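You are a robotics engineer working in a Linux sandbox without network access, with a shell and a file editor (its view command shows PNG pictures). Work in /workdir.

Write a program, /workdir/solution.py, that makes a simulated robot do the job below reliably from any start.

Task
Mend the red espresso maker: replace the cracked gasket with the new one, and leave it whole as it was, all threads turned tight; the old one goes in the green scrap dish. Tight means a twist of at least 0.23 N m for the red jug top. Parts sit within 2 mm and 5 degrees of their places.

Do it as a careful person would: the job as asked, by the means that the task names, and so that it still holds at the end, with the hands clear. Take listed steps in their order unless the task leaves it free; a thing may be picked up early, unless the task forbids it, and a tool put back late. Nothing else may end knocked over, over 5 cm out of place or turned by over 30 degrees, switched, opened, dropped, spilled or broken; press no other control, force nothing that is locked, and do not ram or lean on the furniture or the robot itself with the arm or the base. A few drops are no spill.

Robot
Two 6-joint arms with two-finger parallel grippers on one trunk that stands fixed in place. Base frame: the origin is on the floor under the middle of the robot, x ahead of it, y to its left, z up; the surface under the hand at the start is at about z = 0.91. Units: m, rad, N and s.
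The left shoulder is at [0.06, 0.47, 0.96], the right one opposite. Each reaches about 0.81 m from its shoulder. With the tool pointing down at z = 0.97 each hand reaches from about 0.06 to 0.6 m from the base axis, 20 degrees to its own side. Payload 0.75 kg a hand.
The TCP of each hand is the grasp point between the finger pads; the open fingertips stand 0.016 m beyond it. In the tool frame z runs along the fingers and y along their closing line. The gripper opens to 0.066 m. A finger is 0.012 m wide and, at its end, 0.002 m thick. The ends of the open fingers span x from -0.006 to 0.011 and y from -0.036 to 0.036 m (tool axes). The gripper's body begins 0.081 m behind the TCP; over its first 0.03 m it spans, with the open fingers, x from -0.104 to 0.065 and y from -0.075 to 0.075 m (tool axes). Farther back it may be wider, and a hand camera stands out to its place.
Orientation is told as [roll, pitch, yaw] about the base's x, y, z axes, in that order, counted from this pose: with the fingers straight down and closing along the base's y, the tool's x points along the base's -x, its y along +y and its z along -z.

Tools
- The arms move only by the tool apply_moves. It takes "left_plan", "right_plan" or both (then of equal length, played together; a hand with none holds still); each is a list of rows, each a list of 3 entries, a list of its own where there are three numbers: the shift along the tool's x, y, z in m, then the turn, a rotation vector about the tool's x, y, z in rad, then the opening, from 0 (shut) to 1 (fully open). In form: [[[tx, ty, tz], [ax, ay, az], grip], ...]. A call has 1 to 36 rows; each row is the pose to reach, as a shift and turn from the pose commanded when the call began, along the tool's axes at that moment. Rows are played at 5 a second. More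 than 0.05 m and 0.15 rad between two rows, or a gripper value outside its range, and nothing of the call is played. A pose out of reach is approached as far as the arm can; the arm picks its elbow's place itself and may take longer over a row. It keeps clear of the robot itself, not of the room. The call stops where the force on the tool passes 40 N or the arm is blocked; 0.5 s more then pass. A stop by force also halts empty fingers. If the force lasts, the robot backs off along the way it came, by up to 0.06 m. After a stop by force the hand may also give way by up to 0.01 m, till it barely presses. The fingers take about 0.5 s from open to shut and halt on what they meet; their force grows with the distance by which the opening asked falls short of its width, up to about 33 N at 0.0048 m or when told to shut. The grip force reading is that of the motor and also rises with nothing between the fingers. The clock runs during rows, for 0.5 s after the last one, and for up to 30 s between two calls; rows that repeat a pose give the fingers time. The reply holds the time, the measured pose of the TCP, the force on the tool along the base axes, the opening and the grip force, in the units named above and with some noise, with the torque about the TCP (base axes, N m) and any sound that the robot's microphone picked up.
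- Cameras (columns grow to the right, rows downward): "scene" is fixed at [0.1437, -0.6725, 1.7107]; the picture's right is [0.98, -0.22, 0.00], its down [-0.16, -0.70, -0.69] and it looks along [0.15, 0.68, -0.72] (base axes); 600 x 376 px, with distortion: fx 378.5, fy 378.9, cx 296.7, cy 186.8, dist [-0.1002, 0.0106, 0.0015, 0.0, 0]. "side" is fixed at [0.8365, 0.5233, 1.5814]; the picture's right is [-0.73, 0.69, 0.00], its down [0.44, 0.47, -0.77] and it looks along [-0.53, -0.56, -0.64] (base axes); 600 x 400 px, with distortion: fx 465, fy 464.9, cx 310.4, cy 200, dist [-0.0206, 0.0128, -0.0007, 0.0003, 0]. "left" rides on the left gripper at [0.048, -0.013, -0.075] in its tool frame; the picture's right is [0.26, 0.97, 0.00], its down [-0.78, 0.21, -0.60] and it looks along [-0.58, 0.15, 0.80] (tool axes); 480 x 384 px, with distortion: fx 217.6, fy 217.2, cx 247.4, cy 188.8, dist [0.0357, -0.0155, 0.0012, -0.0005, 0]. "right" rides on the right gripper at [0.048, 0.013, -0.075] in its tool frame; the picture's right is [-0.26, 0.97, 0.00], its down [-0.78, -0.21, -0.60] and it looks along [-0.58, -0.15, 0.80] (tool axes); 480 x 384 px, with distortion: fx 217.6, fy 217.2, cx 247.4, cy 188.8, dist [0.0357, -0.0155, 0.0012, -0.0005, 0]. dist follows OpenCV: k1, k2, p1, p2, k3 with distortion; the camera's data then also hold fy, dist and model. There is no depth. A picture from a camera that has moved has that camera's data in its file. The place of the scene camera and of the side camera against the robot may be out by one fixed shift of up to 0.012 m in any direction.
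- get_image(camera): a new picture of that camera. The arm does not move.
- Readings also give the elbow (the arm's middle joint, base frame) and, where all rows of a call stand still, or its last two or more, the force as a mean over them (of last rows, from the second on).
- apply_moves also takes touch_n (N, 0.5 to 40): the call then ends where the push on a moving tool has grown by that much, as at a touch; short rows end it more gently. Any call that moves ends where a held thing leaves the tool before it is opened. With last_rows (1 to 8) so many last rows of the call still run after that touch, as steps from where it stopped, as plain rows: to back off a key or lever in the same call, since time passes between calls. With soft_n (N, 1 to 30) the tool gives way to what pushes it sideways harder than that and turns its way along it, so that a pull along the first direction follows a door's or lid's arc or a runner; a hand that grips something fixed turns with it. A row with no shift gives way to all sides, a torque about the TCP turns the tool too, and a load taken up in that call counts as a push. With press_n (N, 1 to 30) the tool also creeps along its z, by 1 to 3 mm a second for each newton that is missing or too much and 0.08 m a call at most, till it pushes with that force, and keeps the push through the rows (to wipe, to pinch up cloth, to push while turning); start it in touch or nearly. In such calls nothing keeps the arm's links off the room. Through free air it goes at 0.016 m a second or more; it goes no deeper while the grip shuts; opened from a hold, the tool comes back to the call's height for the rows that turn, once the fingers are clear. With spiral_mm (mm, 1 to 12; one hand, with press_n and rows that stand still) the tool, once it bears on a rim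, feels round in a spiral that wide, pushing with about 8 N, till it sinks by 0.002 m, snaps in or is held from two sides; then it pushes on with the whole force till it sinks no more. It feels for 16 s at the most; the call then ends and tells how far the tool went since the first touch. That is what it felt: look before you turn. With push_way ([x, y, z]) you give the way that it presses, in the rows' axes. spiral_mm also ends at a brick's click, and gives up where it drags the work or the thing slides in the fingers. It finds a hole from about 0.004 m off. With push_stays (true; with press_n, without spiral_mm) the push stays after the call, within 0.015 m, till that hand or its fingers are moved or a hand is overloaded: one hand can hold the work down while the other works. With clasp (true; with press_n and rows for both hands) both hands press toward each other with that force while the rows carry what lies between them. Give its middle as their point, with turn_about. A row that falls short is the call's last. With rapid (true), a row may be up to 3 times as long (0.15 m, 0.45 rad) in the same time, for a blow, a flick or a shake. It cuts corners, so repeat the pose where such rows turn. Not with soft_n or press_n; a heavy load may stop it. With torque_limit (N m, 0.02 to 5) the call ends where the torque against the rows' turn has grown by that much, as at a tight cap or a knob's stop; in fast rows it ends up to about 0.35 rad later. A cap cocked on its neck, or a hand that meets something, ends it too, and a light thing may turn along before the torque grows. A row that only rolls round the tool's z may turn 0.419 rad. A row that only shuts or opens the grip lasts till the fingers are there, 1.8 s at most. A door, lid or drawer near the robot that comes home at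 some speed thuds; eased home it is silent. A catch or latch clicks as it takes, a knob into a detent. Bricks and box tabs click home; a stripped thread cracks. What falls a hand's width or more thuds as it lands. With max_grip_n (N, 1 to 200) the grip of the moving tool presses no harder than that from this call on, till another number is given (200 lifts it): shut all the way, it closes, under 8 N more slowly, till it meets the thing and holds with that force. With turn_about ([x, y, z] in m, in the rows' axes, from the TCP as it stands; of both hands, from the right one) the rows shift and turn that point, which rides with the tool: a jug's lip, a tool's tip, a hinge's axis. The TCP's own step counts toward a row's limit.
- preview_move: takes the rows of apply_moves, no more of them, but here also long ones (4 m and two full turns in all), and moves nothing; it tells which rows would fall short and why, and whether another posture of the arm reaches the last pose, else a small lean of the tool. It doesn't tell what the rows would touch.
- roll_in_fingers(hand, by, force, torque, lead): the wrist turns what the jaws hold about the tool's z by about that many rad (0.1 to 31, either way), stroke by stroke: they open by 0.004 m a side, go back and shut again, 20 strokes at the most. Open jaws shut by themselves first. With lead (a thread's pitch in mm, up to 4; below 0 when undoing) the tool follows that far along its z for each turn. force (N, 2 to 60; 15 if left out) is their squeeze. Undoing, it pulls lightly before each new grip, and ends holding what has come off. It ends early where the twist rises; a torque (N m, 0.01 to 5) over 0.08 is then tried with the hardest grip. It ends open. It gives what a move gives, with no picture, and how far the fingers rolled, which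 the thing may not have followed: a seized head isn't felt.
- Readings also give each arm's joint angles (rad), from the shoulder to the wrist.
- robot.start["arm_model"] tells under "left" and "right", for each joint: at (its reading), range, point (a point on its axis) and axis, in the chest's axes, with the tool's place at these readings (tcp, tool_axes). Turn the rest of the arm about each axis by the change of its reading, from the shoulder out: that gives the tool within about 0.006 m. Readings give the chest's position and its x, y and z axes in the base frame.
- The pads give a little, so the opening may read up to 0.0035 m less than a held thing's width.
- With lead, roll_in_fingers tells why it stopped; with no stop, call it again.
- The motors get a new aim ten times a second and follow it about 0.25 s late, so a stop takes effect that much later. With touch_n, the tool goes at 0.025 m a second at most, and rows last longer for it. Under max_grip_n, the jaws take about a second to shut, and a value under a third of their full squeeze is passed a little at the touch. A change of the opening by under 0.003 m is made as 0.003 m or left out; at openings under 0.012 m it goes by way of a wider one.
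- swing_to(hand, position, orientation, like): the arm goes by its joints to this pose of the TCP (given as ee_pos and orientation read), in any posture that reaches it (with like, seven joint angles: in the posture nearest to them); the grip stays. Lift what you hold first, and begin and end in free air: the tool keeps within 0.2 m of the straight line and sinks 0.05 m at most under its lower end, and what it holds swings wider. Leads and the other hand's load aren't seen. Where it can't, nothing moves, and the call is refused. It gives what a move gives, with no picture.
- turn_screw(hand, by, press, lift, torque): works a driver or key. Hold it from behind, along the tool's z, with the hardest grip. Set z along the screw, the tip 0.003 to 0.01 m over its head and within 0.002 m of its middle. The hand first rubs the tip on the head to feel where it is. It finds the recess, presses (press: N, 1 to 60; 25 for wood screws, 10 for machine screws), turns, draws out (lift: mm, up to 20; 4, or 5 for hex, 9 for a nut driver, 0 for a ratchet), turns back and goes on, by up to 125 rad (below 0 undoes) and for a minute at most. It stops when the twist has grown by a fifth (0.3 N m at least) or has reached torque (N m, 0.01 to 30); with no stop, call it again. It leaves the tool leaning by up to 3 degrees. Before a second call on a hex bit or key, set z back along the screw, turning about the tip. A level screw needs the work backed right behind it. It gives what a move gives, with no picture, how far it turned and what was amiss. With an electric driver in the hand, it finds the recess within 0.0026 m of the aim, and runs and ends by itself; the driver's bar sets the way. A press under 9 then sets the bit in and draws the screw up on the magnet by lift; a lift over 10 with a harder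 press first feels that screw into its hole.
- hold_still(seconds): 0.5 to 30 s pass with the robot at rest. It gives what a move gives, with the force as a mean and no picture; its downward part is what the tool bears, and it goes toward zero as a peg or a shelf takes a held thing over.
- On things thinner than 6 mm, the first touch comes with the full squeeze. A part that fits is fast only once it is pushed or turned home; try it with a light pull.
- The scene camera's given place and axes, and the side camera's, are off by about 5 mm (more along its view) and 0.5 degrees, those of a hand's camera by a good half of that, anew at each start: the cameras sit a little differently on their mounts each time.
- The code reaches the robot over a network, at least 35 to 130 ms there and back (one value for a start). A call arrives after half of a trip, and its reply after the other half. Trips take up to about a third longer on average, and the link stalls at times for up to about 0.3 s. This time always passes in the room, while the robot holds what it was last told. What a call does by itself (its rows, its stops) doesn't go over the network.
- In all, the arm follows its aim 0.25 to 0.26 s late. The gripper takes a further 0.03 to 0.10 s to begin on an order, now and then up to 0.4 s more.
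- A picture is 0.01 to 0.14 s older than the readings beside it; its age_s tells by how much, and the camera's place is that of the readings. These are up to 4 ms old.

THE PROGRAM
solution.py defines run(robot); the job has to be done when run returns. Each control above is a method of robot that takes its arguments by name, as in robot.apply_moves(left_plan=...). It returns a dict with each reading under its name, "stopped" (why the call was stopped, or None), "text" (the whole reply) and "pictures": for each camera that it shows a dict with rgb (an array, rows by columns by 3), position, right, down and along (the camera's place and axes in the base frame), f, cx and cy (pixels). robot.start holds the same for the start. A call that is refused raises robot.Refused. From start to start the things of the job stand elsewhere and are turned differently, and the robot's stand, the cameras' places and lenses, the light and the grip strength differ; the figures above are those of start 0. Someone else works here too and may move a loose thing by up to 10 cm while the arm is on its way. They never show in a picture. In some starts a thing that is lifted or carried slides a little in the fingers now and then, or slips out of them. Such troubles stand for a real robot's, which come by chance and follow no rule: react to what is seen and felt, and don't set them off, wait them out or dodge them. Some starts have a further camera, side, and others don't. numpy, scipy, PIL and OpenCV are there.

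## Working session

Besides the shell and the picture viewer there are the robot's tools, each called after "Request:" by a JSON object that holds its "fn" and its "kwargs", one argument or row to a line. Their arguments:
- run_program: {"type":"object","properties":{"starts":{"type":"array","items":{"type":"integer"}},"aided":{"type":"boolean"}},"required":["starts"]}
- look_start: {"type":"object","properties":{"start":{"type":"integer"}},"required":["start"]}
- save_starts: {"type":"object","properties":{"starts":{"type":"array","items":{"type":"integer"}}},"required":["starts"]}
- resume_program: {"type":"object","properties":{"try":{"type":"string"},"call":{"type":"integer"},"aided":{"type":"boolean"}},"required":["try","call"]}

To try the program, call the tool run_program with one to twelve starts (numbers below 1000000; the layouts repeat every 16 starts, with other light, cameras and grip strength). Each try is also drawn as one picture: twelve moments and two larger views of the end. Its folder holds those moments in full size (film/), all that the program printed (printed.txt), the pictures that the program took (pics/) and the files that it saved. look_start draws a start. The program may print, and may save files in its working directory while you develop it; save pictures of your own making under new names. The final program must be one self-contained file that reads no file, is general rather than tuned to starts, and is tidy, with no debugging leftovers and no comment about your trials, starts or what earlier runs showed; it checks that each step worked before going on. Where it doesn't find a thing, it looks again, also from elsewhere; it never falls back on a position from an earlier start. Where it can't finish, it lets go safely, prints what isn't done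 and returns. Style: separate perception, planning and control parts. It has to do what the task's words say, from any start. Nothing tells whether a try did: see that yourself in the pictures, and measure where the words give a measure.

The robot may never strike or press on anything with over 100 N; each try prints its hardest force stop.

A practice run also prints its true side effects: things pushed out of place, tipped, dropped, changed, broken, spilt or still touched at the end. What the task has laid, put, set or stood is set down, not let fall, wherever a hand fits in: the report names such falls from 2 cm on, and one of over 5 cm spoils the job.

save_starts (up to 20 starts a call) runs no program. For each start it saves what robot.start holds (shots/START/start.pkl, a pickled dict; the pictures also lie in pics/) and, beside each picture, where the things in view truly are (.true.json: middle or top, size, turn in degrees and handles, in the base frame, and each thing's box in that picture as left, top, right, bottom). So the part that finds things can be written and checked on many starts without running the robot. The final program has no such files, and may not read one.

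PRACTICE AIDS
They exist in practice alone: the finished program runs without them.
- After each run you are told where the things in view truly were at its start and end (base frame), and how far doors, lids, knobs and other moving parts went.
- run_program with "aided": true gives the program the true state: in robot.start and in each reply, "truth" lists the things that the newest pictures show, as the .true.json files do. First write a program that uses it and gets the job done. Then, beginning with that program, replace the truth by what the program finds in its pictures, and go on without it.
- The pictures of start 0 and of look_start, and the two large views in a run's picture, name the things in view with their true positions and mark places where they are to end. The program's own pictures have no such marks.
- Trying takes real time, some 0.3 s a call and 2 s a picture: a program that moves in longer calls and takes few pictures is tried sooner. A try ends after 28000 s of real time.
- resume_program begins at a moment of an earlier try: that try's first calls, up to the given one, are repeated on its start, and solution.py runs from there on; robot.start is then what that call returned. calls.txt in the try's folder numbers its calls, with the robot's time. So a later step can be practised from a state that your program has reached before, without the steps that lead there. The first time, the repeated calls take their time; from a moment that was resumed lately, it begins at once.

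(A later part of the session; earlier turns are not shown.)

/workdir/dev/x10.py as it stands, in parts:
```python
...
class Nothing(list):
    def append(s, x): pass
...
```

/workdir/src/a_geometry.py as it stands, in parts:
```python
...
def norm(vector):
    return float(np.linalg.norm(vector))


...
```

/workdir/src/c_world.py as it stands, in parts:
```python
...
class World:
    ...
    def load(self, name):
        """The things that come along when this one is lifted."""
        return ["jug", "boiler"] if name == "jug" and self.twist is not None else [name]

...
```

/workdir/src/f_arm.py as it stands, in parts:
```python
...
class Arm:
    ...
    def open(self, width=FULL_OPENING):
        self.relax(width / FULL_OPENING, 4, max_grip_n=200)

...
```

Request:
{"fn": "run_program", "kwargs": {
  "starts": [1,2,3,4,6,11,14,5],
  "aided": true
}}

```text
start 1: the program ran to its end; ended at 1172 s after 849 calls; force stops 0; side effects: none; picture: runs/051_start1/film.png
truly, at the start (base frame, m): two-cup boiler middle [0.381, 0.118, 0.939], turned -35.0 degrees; new gasket middle [0.332, -0.042, 0.932], turned -103.0 degrees; red jug top middle [0.372, 0.125, 1.013], turned -35.0 degrees; scrap top [0.441, 0.405, 0.914], turned -58.0 degrees; green scrap dish middle [0.441, 0.405, 0.919], turned -58.0 degrees; kitchen scale tare button middle [0.614, 0.185, 0.929], slid to -0.0 (shut 0.0, open 0.002); espresso cup middle [0.595, -0.27, 0.938], turned 150.0 degrees; spares box middle [0.332, -0.042, 0.92], turned -103.0 degrees; pantry cupboard drawer middle [0.49, 0.285, 0.781], slid to 0.0 (shut 0.0, open 0.475)
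truly, at the end (base frame, m): two-cup boiler middle [0.384, 0.213, 0.939], turned -126.0 degrees; new gasket middle [0.332, -0.042, 0.932], turned -103.0 degrees; red jug top middle [0.389, 0.223, 1.013], turned -118.0 degrees; scrap top [0.441, 0.405, 0.914], turned -58.0 degrees; spares box middle [0.332, -0.042, 0.92], turned -103.0 degrees; green scrap dish middle [0.441, 0.405, 0.919], turned -58.0 degrees; kitchen scale tare button middle [0.614, 0.185, 0.929], slid to -0.0 (shut 0.0, open 0.002); saucer middle [0.65, 0.05, 0.918], turned -90.0 degrees; saucer middle [0.63, -0.09, 0.918], turned -90.0 degrees; pantry cupboard drawer middle [0.49, 0.285, 0.781], slid to 0.0 (shut 0.0, open 0.475); top cutlery unit drawer middle [0.49, -0.148, 0.78], slid to 0.0 (shut 0.0, open 0.475); kitchen scale middle [0.7, 0.24, 0.919], turned -90.0 degrees; teaspoon middle [0.68, -0.175, 0.917], turned 5.0 degrees; espresso cup middle [0.595, -0.27, 0.938], turned 150.0 degrees; second cutlery unit drawer middle [0.49, -0.148, 0.637], slid to 0.0 (shut 0.0, open 0.475)
truly, parts that move: kitchen scale tare button slides from 0 (shut) to 2 (open) mm: -0 at the start, -0 to -0 on the way, -0 at the end; pantry cupboard drawer slides from 0 (shut) to 475 (open) mm: 0 at the start, 0 to 0 on the way, 0 at the end; top cutlery unit drawer slides from 0 (shut) to 475 (open) mm: 0 at the start, 0 to 0 on the way, 0 at the end; second cutlery unit drawer slides from 0 (shut) to 475 (open) mm: 0 at the start, 0 to 0 on the way, 0 at the end
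236 STOPPED stopped in row 3 (right hand): the held thing left the tool; the commanded pose is now the measured one
277 SETBACK the right arm does not reach
CYCLE w1 over0.4 7.6/6 9/6,6/6,18/6,23/6,23/6 set0/6 P0.3@120 G0.2@87 | -2:11 -2:42 -2:62 | 2:05 6:10 10:30 | rss 281
CYCLE n over1.3 set0/6 P0.4@-49 G1.0@30 | 21:07 19:13 15:14 12:13 8:03 5:10 4:26 0:25 -1:56 | 0:29 3:34 9:04 | rss 281
514 SETBACK not at top
CYCLE w2 over0.5 set0/6 top2 6.9/6 4/6,14/6,4/6,4/6,18/6 P0.4@-107 G0.1@141 | 22:06 18:05 14:04 11:07 8:07 3:04 0:07 -2:02 -6:09 -10:04 -13:09 -16:08 -18:07 -17:51 | -15:01 -11:06 -7:07 | rss 281
702 SETBACK not at top
715 SETBACK not at top
CYCLE w1 over0.6 7.7/8 17/7,9/7,14/7,11/7,6/7 set0/6 P0.4@-52 G0.5@46 | 20:04 17:01 14:00 9:06 6:07 5:09 3:20 -2:06 -3:47 | 0:15 3:31 9:06 | rss 281

start 2: the program ran to its end; ended at 1001 s after 721 calls; force stops 0; side effects: none; picture: runs/051_start2/film.png
truly, at the start (base frame, m): two-cup boiler middle [0.358, 0.191, 0.939], turned -116.0 degrees; new gasket middle [0.386, -0.037, 0.932], turned -52.0 degrees; red jug top middle [0.363, 0.201, 1.013], turned -116.0 degrees; scrap top [0.364, 0.348, 0.914], turned -105.0 degrees; green scrap dish middle [0.364, 0.348, 0.919], turned -105.0 degrees; kitchen scale tare button middle [0.614, 0.185, 0.929], slid to -0.0 (shut 0.0, open 0.002); espresso cup middle [0.595, -0.27, 0.938], turned 150.0 degrees; pantry cupboard drawer middle [0.49, 0.285, 0.781], slid to 0.0 (shut 0.0, open 0.475); spares box middle [0.386, -0.037, 0.92], turned -52.0 degrees
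truly, at the end (base frame, m): two-cup boiler middle [0.338, 0.207, 0.939], turned -158.0 degrees; new gasket middle [0.386, -0.037, 0.932], turned -52.0 degrees; red jug top middle [0.349, 0.211, 1.013], turned -161.0 degrees; scrap top [0.364, 0.348, 0.914], turned -105.0 degrees; spares box middle [0.386, -0.037, 0.92], turned -52.0 degrees; green scrap dish middle [0.364, 0.348, 0.919], turned -105.0 degrees; kitchen scale tare button middle [0.614, 0.185, 0.929], slid to -0.0 (shut 0.0, open 0.002); pantry cupboard drawer middle [0.49, 0.285, 0.781], slid to 0.0 (shut 0.0, open 0.475); kitchen scale middle [0.7, 0.24, 0.919], turned -90.0 degrees; saucer middle [0.65, 0.05, 0.918], turned -90.0 degrees; top cutlery unit drawer middle [0.49, -0.148, 0.78], slid to 0.0 (shut 0.0, open 0.475); saucer middle [0.63, -0.09, 0.918], turned -90.0 degrees
truly, parts that move: kitchen scale tare button slides from 0 (shut) to 2 (open) mm: -0 at the start, -0 to -0 on the way, -0 at the end; pantry cupboard drawer slides from 0 (shut) to 475 (open) mm: 0 at the start, 0 to 0 on the way, 0 at the end; top cutlery unit drawer slides from 0 (shut) to 475 (open) mm: 0 at the start, 0 to 0 on the way, 0 at the end
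104 SETBACK not at top
118 SETBACK not at top
CYCLE w2 over0.4 set-1/6 top1 7.4/7 8/8,6/8,9/8,7/9,9/9 P0.7@94 G0.6@101 | 22:10 19:14 17:12 14:19 11:17 7:19 7:27 3:24 1:24 -2:35 -2:45 | -2:36 3:38 8:28 | rss 281
CYCLE w1 over0.7 7.5/6 4/6,7/6,9/6,4/7,7/7 set1/6 P0.4@-63 G0.2@89 | 23:05 20:10 17:09 16:23 13:33 9:25 7:33 1:08 -2:03 -2:47 | 0:07 4:15 8:27 | rss 281
CYCLE w2 over1.0 set0/6 top1 7.8/8 17/8,6/9,9/9,7/10,8/10 P0.3@41 G0.3@82 | 23:05 20:12 17:12 14:18 11:16 9:22 7:26 1:02 -2:07 -2:41 -2:50 | -2:28 4:10 7:23 | rss 281
CYCLE n over0.3 set0/6 P0.7@-115 G0.6@-115 | 22:04 20:02 15:03 12:03 12:14 7:10 3:06 -1:02 -5:03 -8:02 -10:01 -14:07 -15:34 -14:45 | -12:06 -7:10 -3:16 | rss 281

start 3: the program ran to its end; ended at 1061 s after 722 calls; force stops 0; side effects: none; picture: runs/051_start3/film.png
truly, at the start (base frame, m): two-cup boiler middle [0.451, 0.159, 0.939], turned -105.0 degrees; new gasket middle [0.334, 0.035, 0.932], turned -101.0 degrees; red jug top middle [0.454, 0.17, 1.013], turned -105.0 degrees; scrap top [0.463, 0.33, 0.914], turned 15.0 degrees; green scrap dish middle [0.463, 0.33, 0.919], turned 15.0 degrees; kitchen scale tare button middle [0.614, 0.235, 0.929], slid to -0.0 (shut 0.0, open 0.002); spares box middle [0.334, 0.035, 0.92], turned -101.0 degrees; pantry cupboard drawer middle [0.49, 0.335, 0.781], slid to 0.0 (shut 0.0, open 0.475); espresso cup middle [0.595, -0.22, 0.938], turned 150.0 degrees; kitchen scale middle [0.7, 0.29, 0.919], turned -90.0 degrees
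truly, at the end (base frame, m): two-cup boiler middle [0.406, 0.184, 0.939], turned -120.0 degrees; new gasket middle [0.334, 0.035, 0.932], turned -101.0 degrees; red jug top middle [0.41, 0.195, 1.013], turned -112.0 degrees; scrap top [0.463, 0.33, 0.914], turned 15.0 degrees; spares box middle [0.334, 0.035, 0.92], turned -101.0 degrees; green scrap dish middle [0.463, 0.33, 0.919], turned 15.0 degrees; saucer middle [0.63, -0.04, 0.918], turned -90.0 degrees; saucer middle [0.65, 0.1, 0.918], turned -90.0 degrees; kitchen scale tare button middle [0.614, 0.235, 0.929], slid to -0.0 (shut 0.0, open 0.002); top cutlery unit drawer middle [0.49, -0.098, 0.78], slid to 0.0 (shut 0.0, open 0.475); espresso cup middle [0.595, -0.22, 0.938], turned 150.0 degrees; pantry cupboard drawer middle [0.49, 0.335, 0.781], slid to 0.0 (shut 0.0, open 0.475); teaspoon middle [0.68, -0.125, 0.917], turned 5.0 degrees; kitchen scale middle [0.7, 0.29, 0.919], turned -90.0 degrees; second cutlery unit drawer middle [0.49, -0.098, 0.637], slid to 0.0 (shut 0.0, open 0.475); mug middle [0.81, -0.01, 0.957], turned -140.0 degrees
truly, parts that move: kitchen scale tare button slides from 0 (shut) to 2 (open) mm: -0 at the start, -0 to -0 on the way, -0 at the end; pantry cupboard drawer slides from 0 (shut) to 475 (open) mm: 0 at the start, 0 to 0 on the way, 0 at the end; top cutlery unit drawer slides from 0 (shut) to 475 (open) mm: 0 at the start, 0 to 0 on the way, 0 at the end; second cutlery unit drawer slides from 0 (shut) to 475 (open) mm: 0 at the start, 0 to 0 on the way, 0 at the end
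CYCLE w1 over0.7 7.9/8 9/6,24/6,6/8,8/7,6/7 set1/6 P0.5@143 G0.8@42 | 20:09 18:12 15:18 9:04 6:06 2:05 -1:06 -4:08 -8:13 -11:10 -16:06 -19:08 -22:05 -26:06 -29:09 -32:04 -34:09 -38:07 -43:04 -45:19 -47:29 -49:40 -49:39 -49:52 | -48:15 -44:10 -39:10 | rss 286
CYCLE n over0.6 set0/6 P0.4@150 G0.9@56 | 20:09 17:06 12:02 10:06 6:04 3:06 2:22 -1:27 -2:37 -2:46 | -2:35 4:11 9:09 | rss 286
CYCLE w2 over0.5 set-1/6 top1 7.1/6 19/6,5/6,7/7,14/6,5/7 P0.3@-157 G1.0@67 | 22:07 18:04 15:07 12:06 9:05 5:02 3:12 0:23 -2:28 -2:39 -2:60 | -2:33 4:08 9:06 | rss 286
CYCLE w1 over1.7 7.5/7 7/6,17/6,17/6,8/6,17/7 set-1/6 P0.2@0 G0.8@60 | 23:12 20:09 17:10 15:11 12:17 9:22 6:28 3:28 -1:30 -2:44 -2:61 | -1:28 3:29 8:34 | rss 286

start 4: the program ran to its end; ended at 1062 s after 762 calls; force stops 0; side effects: none; picture: runs/051_start4/film.png
truly, at the start (base frame, m): two-cup boiler middle [0.355, 0.215, 0.939], turned -54.0 degrees; new gasket middle [0.316, -0.045, 0.932], turned -87.0 degrees; red jug top middle [0.348, 0.224, 1.013], turned -54.0 degrees; scrap top [0.393, 0.355, 0.914], turned -74.0 degrees; green scrap dish middle [0.393, 0.355, 0.919], turned -74.0 degrees; espresso cup middle [0.595, -0.27, 0.938], turned 150.0 degrees; pantry cupboard drawer middle [0.49, 0.285, 0.781], slid to 0.0 (shut 0.0, open 0.475)
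truly, at the end (base frame, m): two-cup boiler middle [0.33, 0.22, 0.939], turned -178.0 degrees; new gasket middle [0.316, -0.045, 0.932], turned -87.0 degrees; red jug top middle [0.341, 0.217, 1.013], turned 166.0 degrees; scrap top [0.393, 0.355, 0.914], turned -74.0 degrees; spares box middle [0.316, -0.045, 0.92], turned -87.0 degrees; green scrap dish middle [0.393, 0.355, 0.919], turned -74.0 degrees; pantry cupboard drawer middle [0.49, 0.285, 0.781], slid to 0.0 (shut 0.0, open 0.475); kitchen scale middle [0.7, 0.24, 0.919], turned -90.0 degrees; saucer middle [0.65, 0.05, 0.918], turned -90.0 degrees; top cutlery unit drawer middle [0.49, -0.148, 0.78], slid to 0.0 (shut 0.0, open 0.475); saucer middle [0.63, -0.09, 0.918], turned -90.0 degrees
truly, parts that move: pantry cupboard drawer slides from 0 (shut) to 475 (open) mm: 0 at the start, 0 to 0 on the way, 0 at the end; kitchen scale tare button slides from 0 (shut) to 2 (open) mm: -0 at the start, -0 to -0 on the way, -0 at the end; top cutlery unit drawer slides from 0 (shut) to 475 (open) mm: 0 at the start, 0 to 0 on the way, 0 at the end
104 SETBACK not at top
CYCLE w1 over0.7 7.5/7 15/6,16/7,7/7,8/6,17/6 set-1/6 P1.1@-20 G0.7@-20 | 22:07 20:08 18:05 16:15 14:35 7:09 5:13 2:12 0:34 -5:14 -8:31 -10:48 | -8:12 -4:19 2:20 | rss 281
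CYCLE n over1.4 set0/6 P0.2@46 G0.2@99 | 23:10 21:10 17:10 14:15 11:19 9:23 6:33 1:13 -1:37 -1:49 | 0:37 5:26 9:23 | rss 281
CYCLE w2 over0.6 set0/6 top2 7.0/7 11/6,9/7,6/6,9/6,17/6 P1.0@4 G0.9@5 | 23:05 21:08 19:08 14:07 11:01 8:09 5:03 1:05 -2:06 -5:04 -8:05 -12:08 -15:04 -19:09 -22:04 -25:04 -30:03 -33:11 -37:11 -41:11 -44:12 -47:35 -49:41 -50:46 | -48:05 -43:08 -38:02 | rss 281
CYCLE w1 over0.8 7.9/7 25/6,25/7,9/8,14/7,17/7 set0/6 P1.2@5 G0.6@0 | 21:02 18:07 15:02 11:07 8:04 4:10 0:07 -3:04 -7:06 -10:03 -13:03 -16:04 -20:06 -23:05 -26:07 -26:38 -26:82 | -27:38 -21:03 -17:10 | rss 281

start 6: the program ran to its end; ended at 1095 s after 775 calls; force stops 0; side effects: none; picture: runs/051_start6/film.png
truly, at the start (base frame, m): two-cup boiler middle [0.346, 0.201, 0.939], turned -146.0 degrees; new gasket middle [0.325, 0.072, 0.932], turned -80.0 degrees; red jug top middle [0.355, 0.207, 1.013], turned -146.0 degrees; scrap top [0.339, 0.379, 0.914], turned 178.0 degrees; green scrap dish middle [0.339, 0.379, 0.919], turned 178.0 degrees; spares box middle [0.325, 0.072, 0.92], turned -80.0 degrees
truly, at the end (base frame, m): two-cup boiler middle [0.316, 0.223, 0.939], turned -172.0 degrees; new gasket middle [0.325, 0.072, 0.932], turned -80.0 degrees; red jug top middle [0.327, 0.226, 1.013], turned -164.0 degrees; scrap top [0.339, 0.379, 0.914], turned 178.0 degrees; spares box middle [0.325, 0.072, 0.92], turned -80.0 degrees; green scrap dish middle [0.339, 0.379, 0.919], turned 178.0 degrees; kitchen scale tare button middle [0.614, 0.285, 0.929], slid to -0.0 (shut 0.0, open 0.002); saucer middle [0.65, 0.15, 0.918], turned -90.0 degrees; pantry cupboard drawer middle [0.49, 0.385, 0.781], slid to 0.0 (shut 0.0, open 0.475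); top cutlery unit drawer middle [0.49, -0.048, 0.78], slid to 0.0 (shut 0.0, open 0.475); kitchen scale middle [0.7, 0.34, 0.919], turned -90.0 degrees; saucer middle [0.63, 0.01, 0.918], turned -90.0 degrees
truly, parts that move: kitchen scale tare button slides from 0 (shut) to 2 (open) mm: -0 at the start, -0 to -0 on the way, -0 at the end; pantry cupboard drawer slides from 0 (shut) to 475 (open) mm: 0 at the start, 0 to 0 on the way, 0 at the end; top cutlery unit drawer slides from 0 (shut) to 475 (open) mm: 0 at the start, 0 to 0 on the way, 0 at the end
101 SETBACK not at top
CYCLE w2 over0.3 set0/6 top1 6.8/6 12/6,12/6,12/6,17/6,17/6 P0.0@0 G0.1@88 | 23:15 20:07 17:16 14:17 11:21 8:30 5:33 2:32 -1:40 -1:62 | -1:35 4:32 9:24 | rss 280
283 SETBACK not at top
CYCLE w1 over1.0 8.1/7 7/7,5/7,10/6,9/6,10/7 set0/6 P0.4@87 G0.4@87 | 23:10 21:10 18:17 15:18 11:25 8:26 5:32 3:36 0:37 -1:63 | 0:30 4:24 9:29 | rss 280
453 SETBACK not at top
466 SETBACK not at top
CYCLE w2 over0.3 set0/6 top2 6.7/6 7/6,7/6,25/6,17/6,17/6 P0.0@0 G0.1@81 | 23:08 19:10 16:12 14:13 10:09 7:22 6:31 2:33 0:36 -2:40 -1:52 | -1:37 4:29 9:23 | rss 280
649 SETBACK not at top
710 SETBACK swing_to was refused: it found no way there; nothing moved
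CYCLE n over1.3 set0/6 P0.2@33 G0.3@78 | 20:09 18:15 16:18 12:17 9:22 7:28 4:32 0:25 -2:36 -2:57 | -1:27 3:32 8:31 | rss 280

start 11: the program ran to its end; ended at 1058 s after 728 calls; force stops 0; side effects: none; picture: runs/051_start11/film.png
truly, at the start (base frame, m): two-cup boiler middle [0.363, 0.39, 0.939], turned -139.0 degrees; new gasket middle [0.381, 0.019, 0.932], turned -79.0 degrees; red jug top middle [0.372, 0.398, 1.013], turned -139.0 degrees; scrap top [0.367, 0.252, 0.914], turned 97.0 degrees; green scrap dish middle [0.367, 0.252, 0.919], turned 97.0 degrees; pantry cupboard drawer middle [0.49, 0.335, 0.781], slid to 0.0 (shut 0.0, open 0.475); kitchen scale tare button middle [0.614, 0.235, 0.929], slid to -0.0 (shut 0.0, open 0.002); espresso cup middle [0.595, -0.22, 0.938], turned 150.0 degrees
truly, at the end (base frame, m): two-cup boiler middle [0.304, 0.125, 0.939], turned 178.0 degrees; new gasket middle [0.381, 0.019, 0.932], turned -79.0 degrees; red jug top middle [0.316, 0.126, 1.013], turned -170.0 degrees; scrap top [0.367, 0.252, 0.914], turned 97.0 degrees; green scrap dish middle [0.367, 0.252, 0.919], turned 97.0 degrees; spares box middle [0.381, 0.019, 0.92], turned -79.0 degrees; kitchen scale tare button middle [0.614, 0.235, 0.929], slid to -0.0 (shut 0.0, open 0.002); saucer middle [0.65, 0.1, 0.918], turned -90.0 degrees; saucer middle [0.63, -0.04, 0.918], turned -90.0 degrees; pantry cupboard drawer middle [0.49, 0.335, 0.781], slid to 0.0 (shut 0.0, open 0.475); top cutlery unit drawer middle [0.49, -0.098, 0.78], slid to 0.0 (shut 0.0, open 0.475); kitchen scale middle [0.7, 0.29, 0.919], turned -90.0 degrees
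truly, parts that move: pantry cupboard drawer slides from 0 (shut) to 475 (open) mm: 0 at the start, 0 to 0 on the way, 0 at the end; kitchen scale tare button slides from 0 (shut) to 2 (open) mm: -0 at the start, -0 to -0 on the way, -0 at the end; top cutlery unit drawer slides from 0 (shut) to 475 (open) mm: 0 at the start, 0 to 0 on the way, 0 at the end
104 SETBACK not at top
CYCLE w2 over1.1 set0/6 top2 7.6/8 5/10,5/10,11/10,5/10,11/10 P0.7@55 G0.6@74 | 21:12 17:15 14:16 11:22 8:24 5:32 3:31 -1:29 -1:43 -1:46 | -1:36 3:36 8:28 | rss 280
CYCLE w1 over0.9 7.4/7 9/6,21/6,2/7,9/6,12/6 set0/6 P0.5@-118 G0.4@-114 | 21:14 19:08 15:05 10:06 6:06 5:07 4:28 1:28 -1:38 -1:62 | -1:29 4:30 11:11 | rss 280
CYCLE w2 over0.5 set0/6 top2 6.8/7 7/7,7/7,12/7,16/7,4/7 P0.4@-99 G0.4@-99 | 21:03 18:04 16:07 12:02 7:05 7:12 5:27 -1:04 -2:13 -3:39 -2:55 | 0:10 4:15 10:06 | rss 280
CYCLE n over1.7 set1/6 P0.1@175 G0.2@156 | 23:14 19:14 17:17 14:17 10:08 8:31 5:37 3:31 1:36 0:44 0:51 | 1:34 5:37 12:04 | rss 280

start 14: the program ran to its end; ended at 1176 s after 844 calls; force stops 0; side effects: none; picture: runs/051_start14/film.png
truly, at the start (base frame, m): two-cup boiler middle [0.406, 0.102, 0.939], turned -99.0 degrees; new gasket middle [0.387, -0.057, 0.932], turned -70.0 degrees; red jug top middle [0.408, 0.113, 1.013], turned -99.0 degrees; scrap top [0.509, 0.399, 0.914], turned -81.0 degrees; green scrap dish middle [0.509, 0.399, 0.919], turned -81.0 degrees; spares box middle [0.387, -0.057, 0.92], turned -70.0 degrees; kitchen scale tare button middle [0.614, 0.185, 0.929], slid to -0.0 (shut 0.0, open 0.002); espresso cup middle [0.595, -0.27, 0.938], turned 150.0 degrees; pantry cupboard drawer middle [0.49, 0.285, 0.781], slid to 0.0 (shut 0.0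, open 0.475)
truly, at the end (base frame, m): two-cup boiler middle [0.349, 0.169, 0.939], turned -177.0 degrees; new gasket middle [0.387, -0.057, 0.932], turned -70.0 degrees; red jug top middle [0.361, 0.17, 1.013], turned -171.0 degrees; scrap top [0.509, 0.399, 0.914], turned -81.0 degrees; spares box middle [0.387, -0.057, 0.92], turned -70.0 degrees; kitchen scale tare button middle [0.614, 0.185, 0.929], slid to -0.0 (shut 0.0, open 0.002); green scrap dish middle [0.509, 0.399, 0.919], turned -81.0 degrees; pantry cupboard drawer middle [0.49, 0.285, 0.781], slid to 0.0 (shut 0.0, open 0.475); saucer middle [0.65, 0.05, 0.918], turned -90.0 degrees; kitchen scale middle [0.7, 0.24, 0.919], turned -90.0 degrees; top cutlery unit drawer middle [0.49, -0.148, 0.78], slid to 0.0 (shut 0.0, open 0.475); saucer middle [0.63, -0.09, 0.918], turned -90.0 degrees
truly, parts that move: kitchen scale tare button slides from 0 (shut) to 2 (open) mm: -0 at the start, -0 to -0 on the way, -0 at the end; pantry cupboard drawer slides from 0 (shut) to 475 (open) mm: 0 at the start, 0 to 0 on the way, 0 at the end; top cutlery unit drawer slides from 0 (shut) to 475 (open) mm: 0 at the start, 0 to 0 on the way, 0 at the end; second cutlery unit drawer slides from 0 (shut) to 475 (open) mm: 0 at the start, 0 to 0 on the way, 0 at the end
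100 SETBACK not at top
114 SETBACK not at top
126 SETBACK not at top
140 SETBACK not at top
CYCLE w1 over0.8 7.7/8 10/6,8/7,8/6,7/6,17/6 set-1/6 P0.6@115 G0.5@84 | 23:06 21:30 17:16 13:14 10:19 7:25 4:27 1:34 -1:49 | -1:41 4:35 9:25 | rss 280
332 SETBACK not at top
CYCLE n over0.5 set0/6 P0.3@-27 G0.2@-27 | 21:09 20:12 17:25 15:41 10:23 8:26 6:29 2:16 0:47 | 2:33 6:34 11:24 | rss 280
498 SETBACK not at top
CYCLE w2 over1.0 set0/6 top2 7.0/7 8/6,2/6,8/6,8/6,19/6 P0.3@62 G0.4@65 | 21:10 17:12 15:12 14:22 10:23 7:25 5:40 1:31 0:41 -1:60 | 1:31 6:36 10:35 | rss 280
697 SETBACK not at top
CYCLE w1 over1.1 7.7/8 16/6,16/7,2/6,3/6,10/6 set0/6 P0.5@-62 G0.6@-31 | 22:07 19:14 17:04 12:06 9:06 9:25 6:22 5:31 2:29 0:29 -1:35 -1:67 | -1:29 2:43 7:33 | rss 280

start 5: the program ran to its end; ended at 1117 s after 764 calls; force stops 0; side effects: none; picture: runs/051_start5/film.png
truly, at the start (base frame, m): two-cup boiler middle [0.356, 0.046, 0.939], turned -94.0 degrees; new gasket middle [0.435, -0.077, 0.932], turned -87.0 degrees; red jug top middle [0.357, 0.058, 1.013], turned -94.0 degrees; scrap top [0.461, 0.187, 0.914], turned -12.0 degrees; spares box middle [0.435, -0.077, 0.92], turned -87.0 degrees; green scrap dish middle [0.461, 0.187, 0.919], turned -12.0 degrees; kitchen scale tare button middle [0.614, 0.135, 0.929], slid to -0.0 (shut 0.0, open 0.002); saucer middle [0.63, -0.14, 0.918], turned -90.0 degrees; top cutlery unit drawer middle [0.49, -0.198, 0.78], slid to 0.0 (shut 0.0, open 0.475)
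truly, at the end (base frame, m): two-cup boiler middle [0.269, 0.101, 0.939], turned -120.0 degrees; new gasket middle [0.435, -0.077, 0.932], turned -87.0 degrees; red jug top middle [0.273, 0.111, 1.013], turned -111.0 degrees; scrap top [0.461, 0.187, 0.914], turned -12.0 degrees; spares box middle [0.435, -0.077, 0.92], turned -87.0 degrees; green scrap dish middle [0.461, 0.187, 0.919], turned -12.0 degrees; top cutlery unit drawer middle [0.49, -0.198, 0.78], slid to 0.0 (shut 0.0, open 0.475); saucer middle [0.63, -0.14, 0.918], turned -90.0 degrees; kitchen scale tare button middle [0.614, 0.135, 0.929], slid to -0.0 (shut 0.0, open 0.002); saucer middle [0.65, 0.0, 0.918], turned -90.0 degrees; pantry cupboard drawer middle [0.49, 0.235, 0.781], slid to 0.0 (shut 0.0, open 0.475); espresso cup middle [0.595, -0.32, 0.938], turned 150.0 degrees; second cutlery unit drawer middle [0.49, -0.198, 0.637], slid to 0.0 (shut 0.0, open 0.475)
truly, parts that move: kitchen scale tare button slides from 0 (shut) to 2 (open) mm: -0 at the start, -0 to -0 on the way, -0 at the end; top cutlery unit drawer slides from 0 (shut) to 475 (open) mm: 0 at the start, 0 to 0 on the way, 0 at the end; pantry cupboard drawer slides from 0 (shut) to 475 (open) mm: 0 at the start, 0 to 0 on the way, 0 at the end; second cutlery unit drawer slides from 0 (shut) to 475 (open) mm: 0 at the start, 0 to 0 on the way, 0 at the end
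101 SETBACK not at top
CYCLE w1 over0.1 8.4/8 27/6,13/6,10/7,13/6,13/6 set0/6 P0.3@29 G0.3@29 | 21:08 18:18 15:24 13:25 9:30 7:28 4:34 0:29 -1:31 -1:48 | -1:35 4:37 9:23 | rss 278
274 SETBACK not at top
CYCLE n over0.3 set0/6 P0.7@173 G0.3@165 | 23:11 20:09 17:07 13:01 10:10 6:10 3:12 -1:05 -5:01 -8:08 -11:09 -15:06 -18:05 -20:34 -20:39 -20:50 | -16:03 -11:09 -6:06 | rss 278
431 SETBACK not at top
CYCLE w2 over1.1 set15/6 top17 7.1/6 7/6,19/6,12/8,10/8,7/9 P0.9@81 G0.9@81 | 23:36 20:26 19:30 16:37 14:46 | 15:35 19:37 | rss 278
611 SETBACK not at top
624 SETBACK not at top
CYCLE w1 over0.9 8.0/8 14/7,14/7,11/8,9/7,1/7 set0/6 P0.4@-68 G0.4@-68 | 20:03 17:15 12:01 11:15 9:24 7:26 3:06 1:28 -1:34 0:40 -1:59 | 0:40 5:10 9:32 | rss 278
```

```bash
cd /workdir; sed -n '1,60p' /tmp/mem.txt | cut -c1-150 | sed -n '13,30p'; grep Mem /tmp/mem.txt | awk '{print $3}' | sort -n | tail -2; cat > dev/dj.py <<'E'
import sys,glob,pickle,numpy as np,math,re
def rd(run): return sorted(glob.glob('/workdir/runs/%s*'%run),key=len)[0]
for run in sys.argv[1:]:
    L=pickle.load(open(rd(run)+'/log.pkl','rb')); cyc=[l for l in open(rd(run)+'/printed.txt') if l.startswith('CYCLE')]
    # dithers: 15+ apply_moves in a row, each 0.7 s + net, opening ~15mm
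    runs=[]; cur=[]
    for i,(n,name,k,r) in enumerate(L):
        ok=name=='apply_moves' and i and r['clock']-L[i-1][3].get('clock',0)<1.2 and min(r['left_opening'],r['right_opening'])<0.018 and not k
        if ok: cur.append(r)
        else:
            if len(cur)>=12: runs.append(cur)
            cur=[]
    print(run,len(runs))
    for c,line in zip(runs,cyc):
        J=[];P=[];G=[]
        for r in c:
            T={t['name']:t for t in r['truth']}; j,b=T['red jug top'],T['two-cup boiler']; a=math.radians(j['yaw']); B=math.radians(b['yaw'])
            R=np.array([[math.cos(B),math.sin(B)],[-math.sin(B),math.cos(B)]])
            J.append(R@(np.array(j['centre'][:2])+0.0115*np.array([math.cos(a),math.sin(a)])-b['centre'][:2])*1000)
            P.append(R@(np.array(T['filter plate']['centre'][:2])-b['centre'][:2])*1000)
        p=T['filter plate']; g=[t for k,t in T.items() if 'cracked' in k][0]
        J,P=np.mean(J,0),np.mean(P,0)
        print('  J',J.round(1),'P',P.round(1),'|P-J| %.1f'%np.linalg.norm(P-J),'py',(p['yaw']-b['yaw']+180)%360-180,p['tilt'],p['foot_top_z'],'gy',(g['yaw']-b['yaw']+180)%360-180,g['foot_top_z'],'|',line.split('|')[1][-75:])
E
python3 dev/dj.py 051_start1 051_start2 051_start3 051_start4 051_start5 051_start6 051_start11 051_start14
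```

```text
04:46:43
Mem:            3984         945        2918          13         349        3038
  RSS %CPU CMD
04:47:13
Mem:            3984        1710        2141          13         363        2274
  RSS %CPU CMD
04:47:43
Mem:            3984        1815        2030          13         368        2169
  RSS %CPU CMD
1940
1961
051_start1 4
  J [-0.4 -0.1] P [-0.1  0.2] |P-J| 0.4 py 0.0 0 [0.971, 0.977] gy 0.0 [0.969, 0.973] |  -2:11 -2:42 -2:62 
  J [0.  0.5] P [ 0.2 -0.3] |P-J| 0.8 py -2.0 0 [0.971, 0.977] gy -2.0 [0.969, 0.973] |  21:07 19:13 15:14 12:13 8:03 5:10 4:26 0:25 -1:56 
  J [0.1 0.2] P [-0.1 -0.3] |P-J| 0.6 py -1.0 0 [0.971, 0.977] gy -2.0 [0.969, 0.973] |  14:04 11:07 8:07 3:04 0:07 -2:02 -6:09 -10:04 -13:09 -16:08 -18:07 -17:51 
  J [0.1 0.4] P [ 0.2 -0.3] |P-J| 0.7 py -1.0 0 [0.971, 0.977] gy -1.0 [0.969, 0.973] |  20:04 17:01 14:00 9:06 6:07 5:09 3:20 -2:06 -3:47 
051_start2 4
  J [0.  0.4] P [-0.   0.6] |P-J| 0.2 py 0.0 0 [0.971, 0.977] gy 0.0 [0.969, 0.973] |  22:10 19:14 17:12 14:19 11:17 7:19 7:27 3:24 1:24 -2:35 -2:45 
  J [0.3 0.6] P [ 0.1 -0.3] |P-J| 0.9 py 0.0 0 [0.971, 0.977] gy 0.0 [0.969, 0.973] |  23:05 20:10 17:09 16:23 13:33 9:25 7:33 1:08 -2:03 -2:47 
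  J [0.  0.1] P [0.2 0.2] |P-J| 0.2 py -1.0 0 [0.971, 0.977] gy 0.0 [0.969, 0.973] |  23:05 20:12 17:12 14:18 11:16 9:22 7:26 1:02 -2:07 -2:41 -2:50 
  J [-0.1  0.4] P [-0.2 -0.6] |P-J| 1.0 py -1.0 0 [0.971, 0.977] gy 0.0 [0.969, 0.973] |  15:03 12:03 12:14 7:10 3:06 -1:02 -5:03 -8:02 -10:01 -14:07 -15:34 -14:45 
051_start3 4
  J [ 0.6 -0.3] P [-0.4  0.3] |P-J| 1.2 py -1.0 1 [0.971, 0.978] gy -1.0 [0.969, 0.974] | 6:06 -29:09 -32:04 -34:09 -38:07 -43:04 -45:19 -47:29 -49:40 -49:39 -49:52 
  J [0.1 0.9] P [-0.3  0.2] |P-J| 0.9 py 0.0 1 [0.971, 0.978] gy -1.0 [0.969, 0.974] |  20:09 17:06 12:02 10:06 6:04 3:06 2:22 -1:27 -2:37 -2:46 
  J [0.1 0.8] P [-0.3 -0.1] |P-J| 1.0 py -1.0 0 [0.971, 0.977] gy -1.0 [0.969, 0.973] |  22:07 18:04 15:07 12:06 9:05 5:02 3:12 0:23 -2:28 -2:39 -2:60 
  J [0.4 0.4] P [0.1 0.1] |P-J| 0.4 py -1.0 0 [0.971, 0.977] gy -1.0 [0.969, 0.973] |  23:12 20:09 17:10 15:11 12:17 9:22 6:28 3:28 -1:30 -2:44 -2:61 
051_start4 4
  J [ 0.5 -0. ] P [ 1.  -0.4] |P-J| 0.6 py 0.0 1 [0.971, 0.977] gy 0.0 [0.969, 0.973] |  22:07 20:08 18:05 16:15 14:35 7:09 5:13 2:12 0:34 -5:14 -8:31 -10:48 
  J [-0.3  0.2] P [0.2 0.1] |P-J| 0.5 py -1.0 0 [0.971, 0.977] gy 0.0 [0.969, 0.973] |  23:10 21:10 17:10 14:15 11:19 9:23 6:33 1:13 -1:37 -1:49 
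  J [0.1 0.4] P [1.  0.1] |P-J| 1.0 py -1.0 0 [0.971, 0.977] gy -1.0 [0.969, 0.973] | 9:09 -22:04 -25:04 -30:03 -33:11 -37:11 -41:11 -44:12 -47:35 -49:41 -50:46 
  J [0.6 0.2] P [1.2 0.1] |P-J| 0.6 py -2.0 1 [0.971, 0.977] gy -1.0 [0.969, 0.973] | 0 0:07 -3:04 -7:06 -10:03 -13:03 -16:04 -20:06 -23:05 -26:07 -26:38 -26:82 
051_start5 4
  J [0.2 0. ] P [0.2 0.2] |P-J| 0.2 py 0.0 1 [0.971, 0.977] gy 0.0 [0.969, 0.973] |  21:08 18:18 15:24 13:25 9:30 7:28 4:34 0:29 -1:31 -1:48 
  J [0.3 0.7] P [-0.6  0.1] |P-J| 1.2 py 0.0 1 [0.971, 0.978] gy 0.0 [0.969, 0.974] | 0:10 6:10 3:12 -1:05 -5:01 -8:08 -11:09 -15:06 -18:05 -20:34 -20:39 -20:50 
  J [-0.1  0.2] P [0.1 0.9] |P-J| 0.7 py 2.0 0 [0.971, 0.977] gy 2.0 [0.969, 0.973] |  23:36 20:26 19:30 16:37 14:46 
  J [ 0.2 -0. ] P [ 0.1 -0.4] |P-J| 0.3 py 3.0 0 [0.971, 0.977] gy 3.0 [0.969, 0.973] |  20:03 17:15 12:01 11:15 9:24 7:26 3:06 1:28 -1:34 0:40 -1:59 
051_start6 4
  J [-0.   0.3] P [0. 0.] |P-J| 0.3 py 0.0 0 [0.971, 0.977] gy 0.0 [0.969, 0.973] |  23:15 20:07 17:16 14:17 11:21 8:30 5:33 2:32 -1:40 -1:62 
  J [0.2 0.5] P [0.  0.3] |P-J| 0.2 py 0.0 0 [0.971, 0.977] gy 0.0 [0.969, 0.973] |  23:10 21:10 18:17 15:18 11:25 8:26 5:32 3:36 0:37 -1:63 
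  J [-0.   0.4] P [0. 0.] |P-J| 0.4 py 0.0 0 [0.971, 0.977] gy 0.0 [0.969, 0.973] |  23:08 19:10 16:12 14:13 10:09 7:22 6:31 2:33 0:36 -2:40 -1:52 
  J [0.3 0.2] P [0.2 0.1] |P-J| 0.2 py -1.0 0 [0.971, 0.977] gy -1.0 [0.969, 0.973] |  20:09 18:15 16:18 12:17 9:22 7:28 4:32 0:25 -2:36 -2:57 
051_start11 4
  J [0.3 0.8] P [0.4 0.6] |P-J| 0.2 py 0.0 0 [0.971, 0.977] gy 0.0 [0.969, 0.973] |  21:12 17:15 14:16 11:22 8:24 5:32 3:31 -1:29 -1:43 -1:46 
  J [0.1 0.5] P [-0.2 -0.5] |P-J| 1.0 py 0.0 0 [0.971, 0.977] gy -1.0 [0.969, 0.973] |  21:14 19:08 15:05 10:06 6:06 5:07 4:28 1:28 -1:38 -1:62 
  J [0.1 0.6] P [-0.1 -0.4] |P-J| 1.1 py 0.0 0 [0.971, 0.977] gy 0.0 [0.969, 0.973] |  21:03 18:04 16:07 12:02 7:05 7:12 5:27 -1:04 -2:13 -3:39 -2:55 
  J [0.3 0.3] P [-0.1  0. ] |P-J| 0.5 py 0.0 0 [0.971, 0.977] gy 0.0 [0.969, 0.973] |  23:14 19:14 17:17 14:17 10:08 8:31 5:37 3:31 1:36 0:44 0:51 
051_start14 4
  J [0.1 0.6] P [-0.3  0.5] |P-J| 0.4 py 0.0 0 [0.971, 0.977] gy 0.0 [0.969, 0.973] |  23:06 21:30 17:16 13:14 10:19 7:25 4:27 1:34 -1:49 
  J [0.1 0. ] P [ 0.2 -0.1] |P-J| 0.2 py 0.0 0 [0.971, 0.977] gy 0.0 [0.969, 0.973] |  21:09 20:12 17:25 15:41 10:23 8:26 6:29 2:16 0:47 
  J [0.  0.3] P [0.1 0.2] |P-J| 0.1 py 1.0 0 [0.971, 0.977] gy 0.0 [0.969, 0.973] |  21:10 17:12 15:12 14:22 10:23 7:25 5:40 1:31 0:41 -1:60 
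  J [ 0.5 -0.1] P [ 0.2 -0.4] |P-J| 0.4 py 1.0 1 [0.971, 0.978] gy 0.0 [0.969, 0.974] |  22:07 19:14 17:04 12:06 9:06 9:25 6:22 5:31 2:29 0:29 -1:35 -1:67 
```

```bash
cd /workdir; cat dev/lib.py | head -40; cat dev/vw.py; ls -la runs/04[2389]*/views.pkl | awk '{print $5, $9}'
```

```text
import glob
VERBOSE=0; RESUME=None; LAST=99
for f in sorted(glob.glob('/workdir/src/*.py')) + ['/workdir/dev/hook2.py']:
    exec(compile(open(f).read(), f, 'exec'))
exec(open('/workdir/dev/lib.py').read())
def rundir(run): return sorted(glob.glob('/workdir/runs/%s*' % run), key=len)[0]
def views(run): return fetch(rundir(run) + '/views.pkl')
def state(run, k='X'): return fetch(rundir(run) + '/state%s.pkl' % k)
def draw(v, sets=(), scale=2, crop=None, gamma=0.7):
    im = (255 * (v.rgb / 255.) ** gamma).astype(np.uint8)
    im = cv2.resize(im, None, fx=scale, fy=scale, interpolation=cv2.INTER_CUBIC)
    for pts, col in sets:
        for u in v.project(np.asarray(pts).reshape(-1, 3)):
            if abs(u).max() < 5000: cv2.circle(im, tuple(((u + 0.5) * scale - 0.5).round().astype(int).tolist()), 1, col, -1)
    if crop is not None:
        c = ((v.project(crop[0]) + 0.5) * scale).astype(int); h = crop[1]
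        im = cv2.copyMakeBorder(im, 2 * h, 2 * h, 2 * h, 2 * h, cv2.BORDER_CONSTANT)[c[1] + h:c[1] + 3 * h, c[0] + h:c[0] + 3 * h].copy()
    cv2.putText(im, '%s %s' % (getattr(v, 'n', ''), v.camera), (4, 14), 0, 0.5, (255, 255, 0), 1)
    return im
def sheet(ims, cols, out='/workdir/pics/m.png'):
    h = max(i.shape[0] for i in ims); w = max(i.shape[1] for i in ims)
    M = np.zeros((h * ((len(ims) + cols - 1) // cols), w * cols, 3), np.uint8)
    for k, i in enumerate(ims): M[k // cols * h:k // cols * h + i.shape[0], k % cols * w:k % cols * w + i.shape[1]] = i
    cv2.imwrite(out, M[..., ::-1])
if __name__ == '__main__' and len(sys.argv) > 2 and sys.argv[0].endswith('vw.py'):
    lo, hi = int(sys.argv[2]), int(sys.argv[3]); vs = [v for v in views(sys.argv[1]) if lo <= v.n <= hi]
    sheet([draw(v, scale=float(sys.argv[4]) if len(sys.argv) > 4 else 1) for v in vs], min(len(vs), int(sys.argv[5]) if len(sys.argv) > 5 else 4))
20563026 runs/042_start1/views.pkl
44480663 runs/042_start2/views.pkl
41160052 runs/042_start3/views.pkl
42250759 runs/042_start4/views.pkl
47266287 runs/043_start1/views.pkl
47801690 runs/043_start11/views.pkl
30574091 runs/043_start12/views.pkl
58935020 runs/043_start14/views.pkl
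46145231 runs/043_start2/views.pkl
53915180 runs/043_start5/views.pkl
47251849 runs/043_start6/views.pkl
14997717 runs/043_start7/views.pkl
46714373 runs/048_start1/views.pkl
27789793 runs/048_start2/views.pkl
41717342 runs/048_start3/views.pkl
46699227 runs/048_start4/views.pkl
27790862 runs/048_start6/views.pkl
60039689 runs/049_start1/views.pkl
44450268 runs/049_start11/views.pkl
33894452 runs/049_start2/views.pkl
52842307 runs/049_start3/views.pkl
53363667 runs/049_start4/views.pkl
37230500 runs/049_start6/views.pkl
```

```bash
cd /workdir; ls; ls src dev; wc -l src/*.py; cat dev/mk.sh
```

```text
__pycache__
dev
pics
runs
shots
solution.py
src
start0
dev:
b1.py
b2.py
b3.py
base.py
ck.py
common.py
crank.py
dj.py
e1.py
e10.py
e11.py
e12.py
e13.py
e14.py
e15.py
e16.py
e17.py
e18.py
e19.py
e2.py
e20.py
e21.py
e22.py
e23.py
e3.py
e4.py
e5.py
e6.py
e7.py
e8.py
e9.py
en.py
en2.py
en3.py
f1.py
fq.py
gk.py
h1.py
hm.py
hm2.py
hook.py
hook2.py
j1.py
j2.py
k1.py
k2.py
kin.py
lay.py
lg.py
lib.py
loc.py
mk.sh
mont.py
ov.py
p1.py
p2.py
pl.py
pl2.py
r1.py
r2.py
r3.py
r4.py
s1.py
s2.py
s3.py
s4.py
s5.py
s6.py
show.sh
sp.py
src_explore
src_v1
surv0.pkl
surv1.pkl
surv10.pkl
surv11.pkl
surv12.pkl
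surv13.pkl
surv14.pkl
surv15.pkl
surv2.pkl
surv3.pkl
surv4.pkl
surv5.pkl
surv6.pkl
surv7.pkl
surv8.pkl
surv9.pkl
sv.py
sv2.py
sv3.py
t1.py
t2.py
t3.py
t4.py
t5.py
t6.py
t7.py
t8.py
th.py
tj.py
tr.py
ts.py
tt.py
tw.py
v1.py
v2.py
v3.py
va.py
views.py
vw.py
world0.pkl
world1.pkl
world10.pkl
world11.pkl
world12.pkl
world13.pkl
world14.pkl
world15.pkl
world2.pkl
world3.pkl
world4.pkl
world5.pkl
world6.pkl
world7.pkl
world8.pkl
world9.pkl
x1.py
x10.py
x2.py
x3.py
x4.py
x5.py
x6.py
x7.py
x8.py
x9.py
zp.py
zt.py

src:
a_geometry.py
b_counter.py
c_things.py
c_world.py
d_chain.py
e_plans.py
f_arm.py
g_hands.py
h_job.py
   149 src/a_geometry.py
   320 src/b_counter.py
   392 src/c_things.py
   211 src/c_world.py
   123 src/d_chain.py
   390 src/e_plans.py
   228 src/f_arm.py
   251 src/g_hands.py
   335 src/h_job.py
  2399 total
#!/bin/bash
# mk.sh VERBOSE [RESUME] [LAST] [extra file]
cd /workdir
(cat src/*.py; echo "VERBOSE = ${1:-0}; RESUME = ${2:-None}; LAST = ${3:-99}"; cat dev/hook2.py; [ -n "$4" ] && cat $4) > solution.py
python3 -m py_compile solution.py && python3 -m pyflakes solution.py 2>/dev/null | head
```

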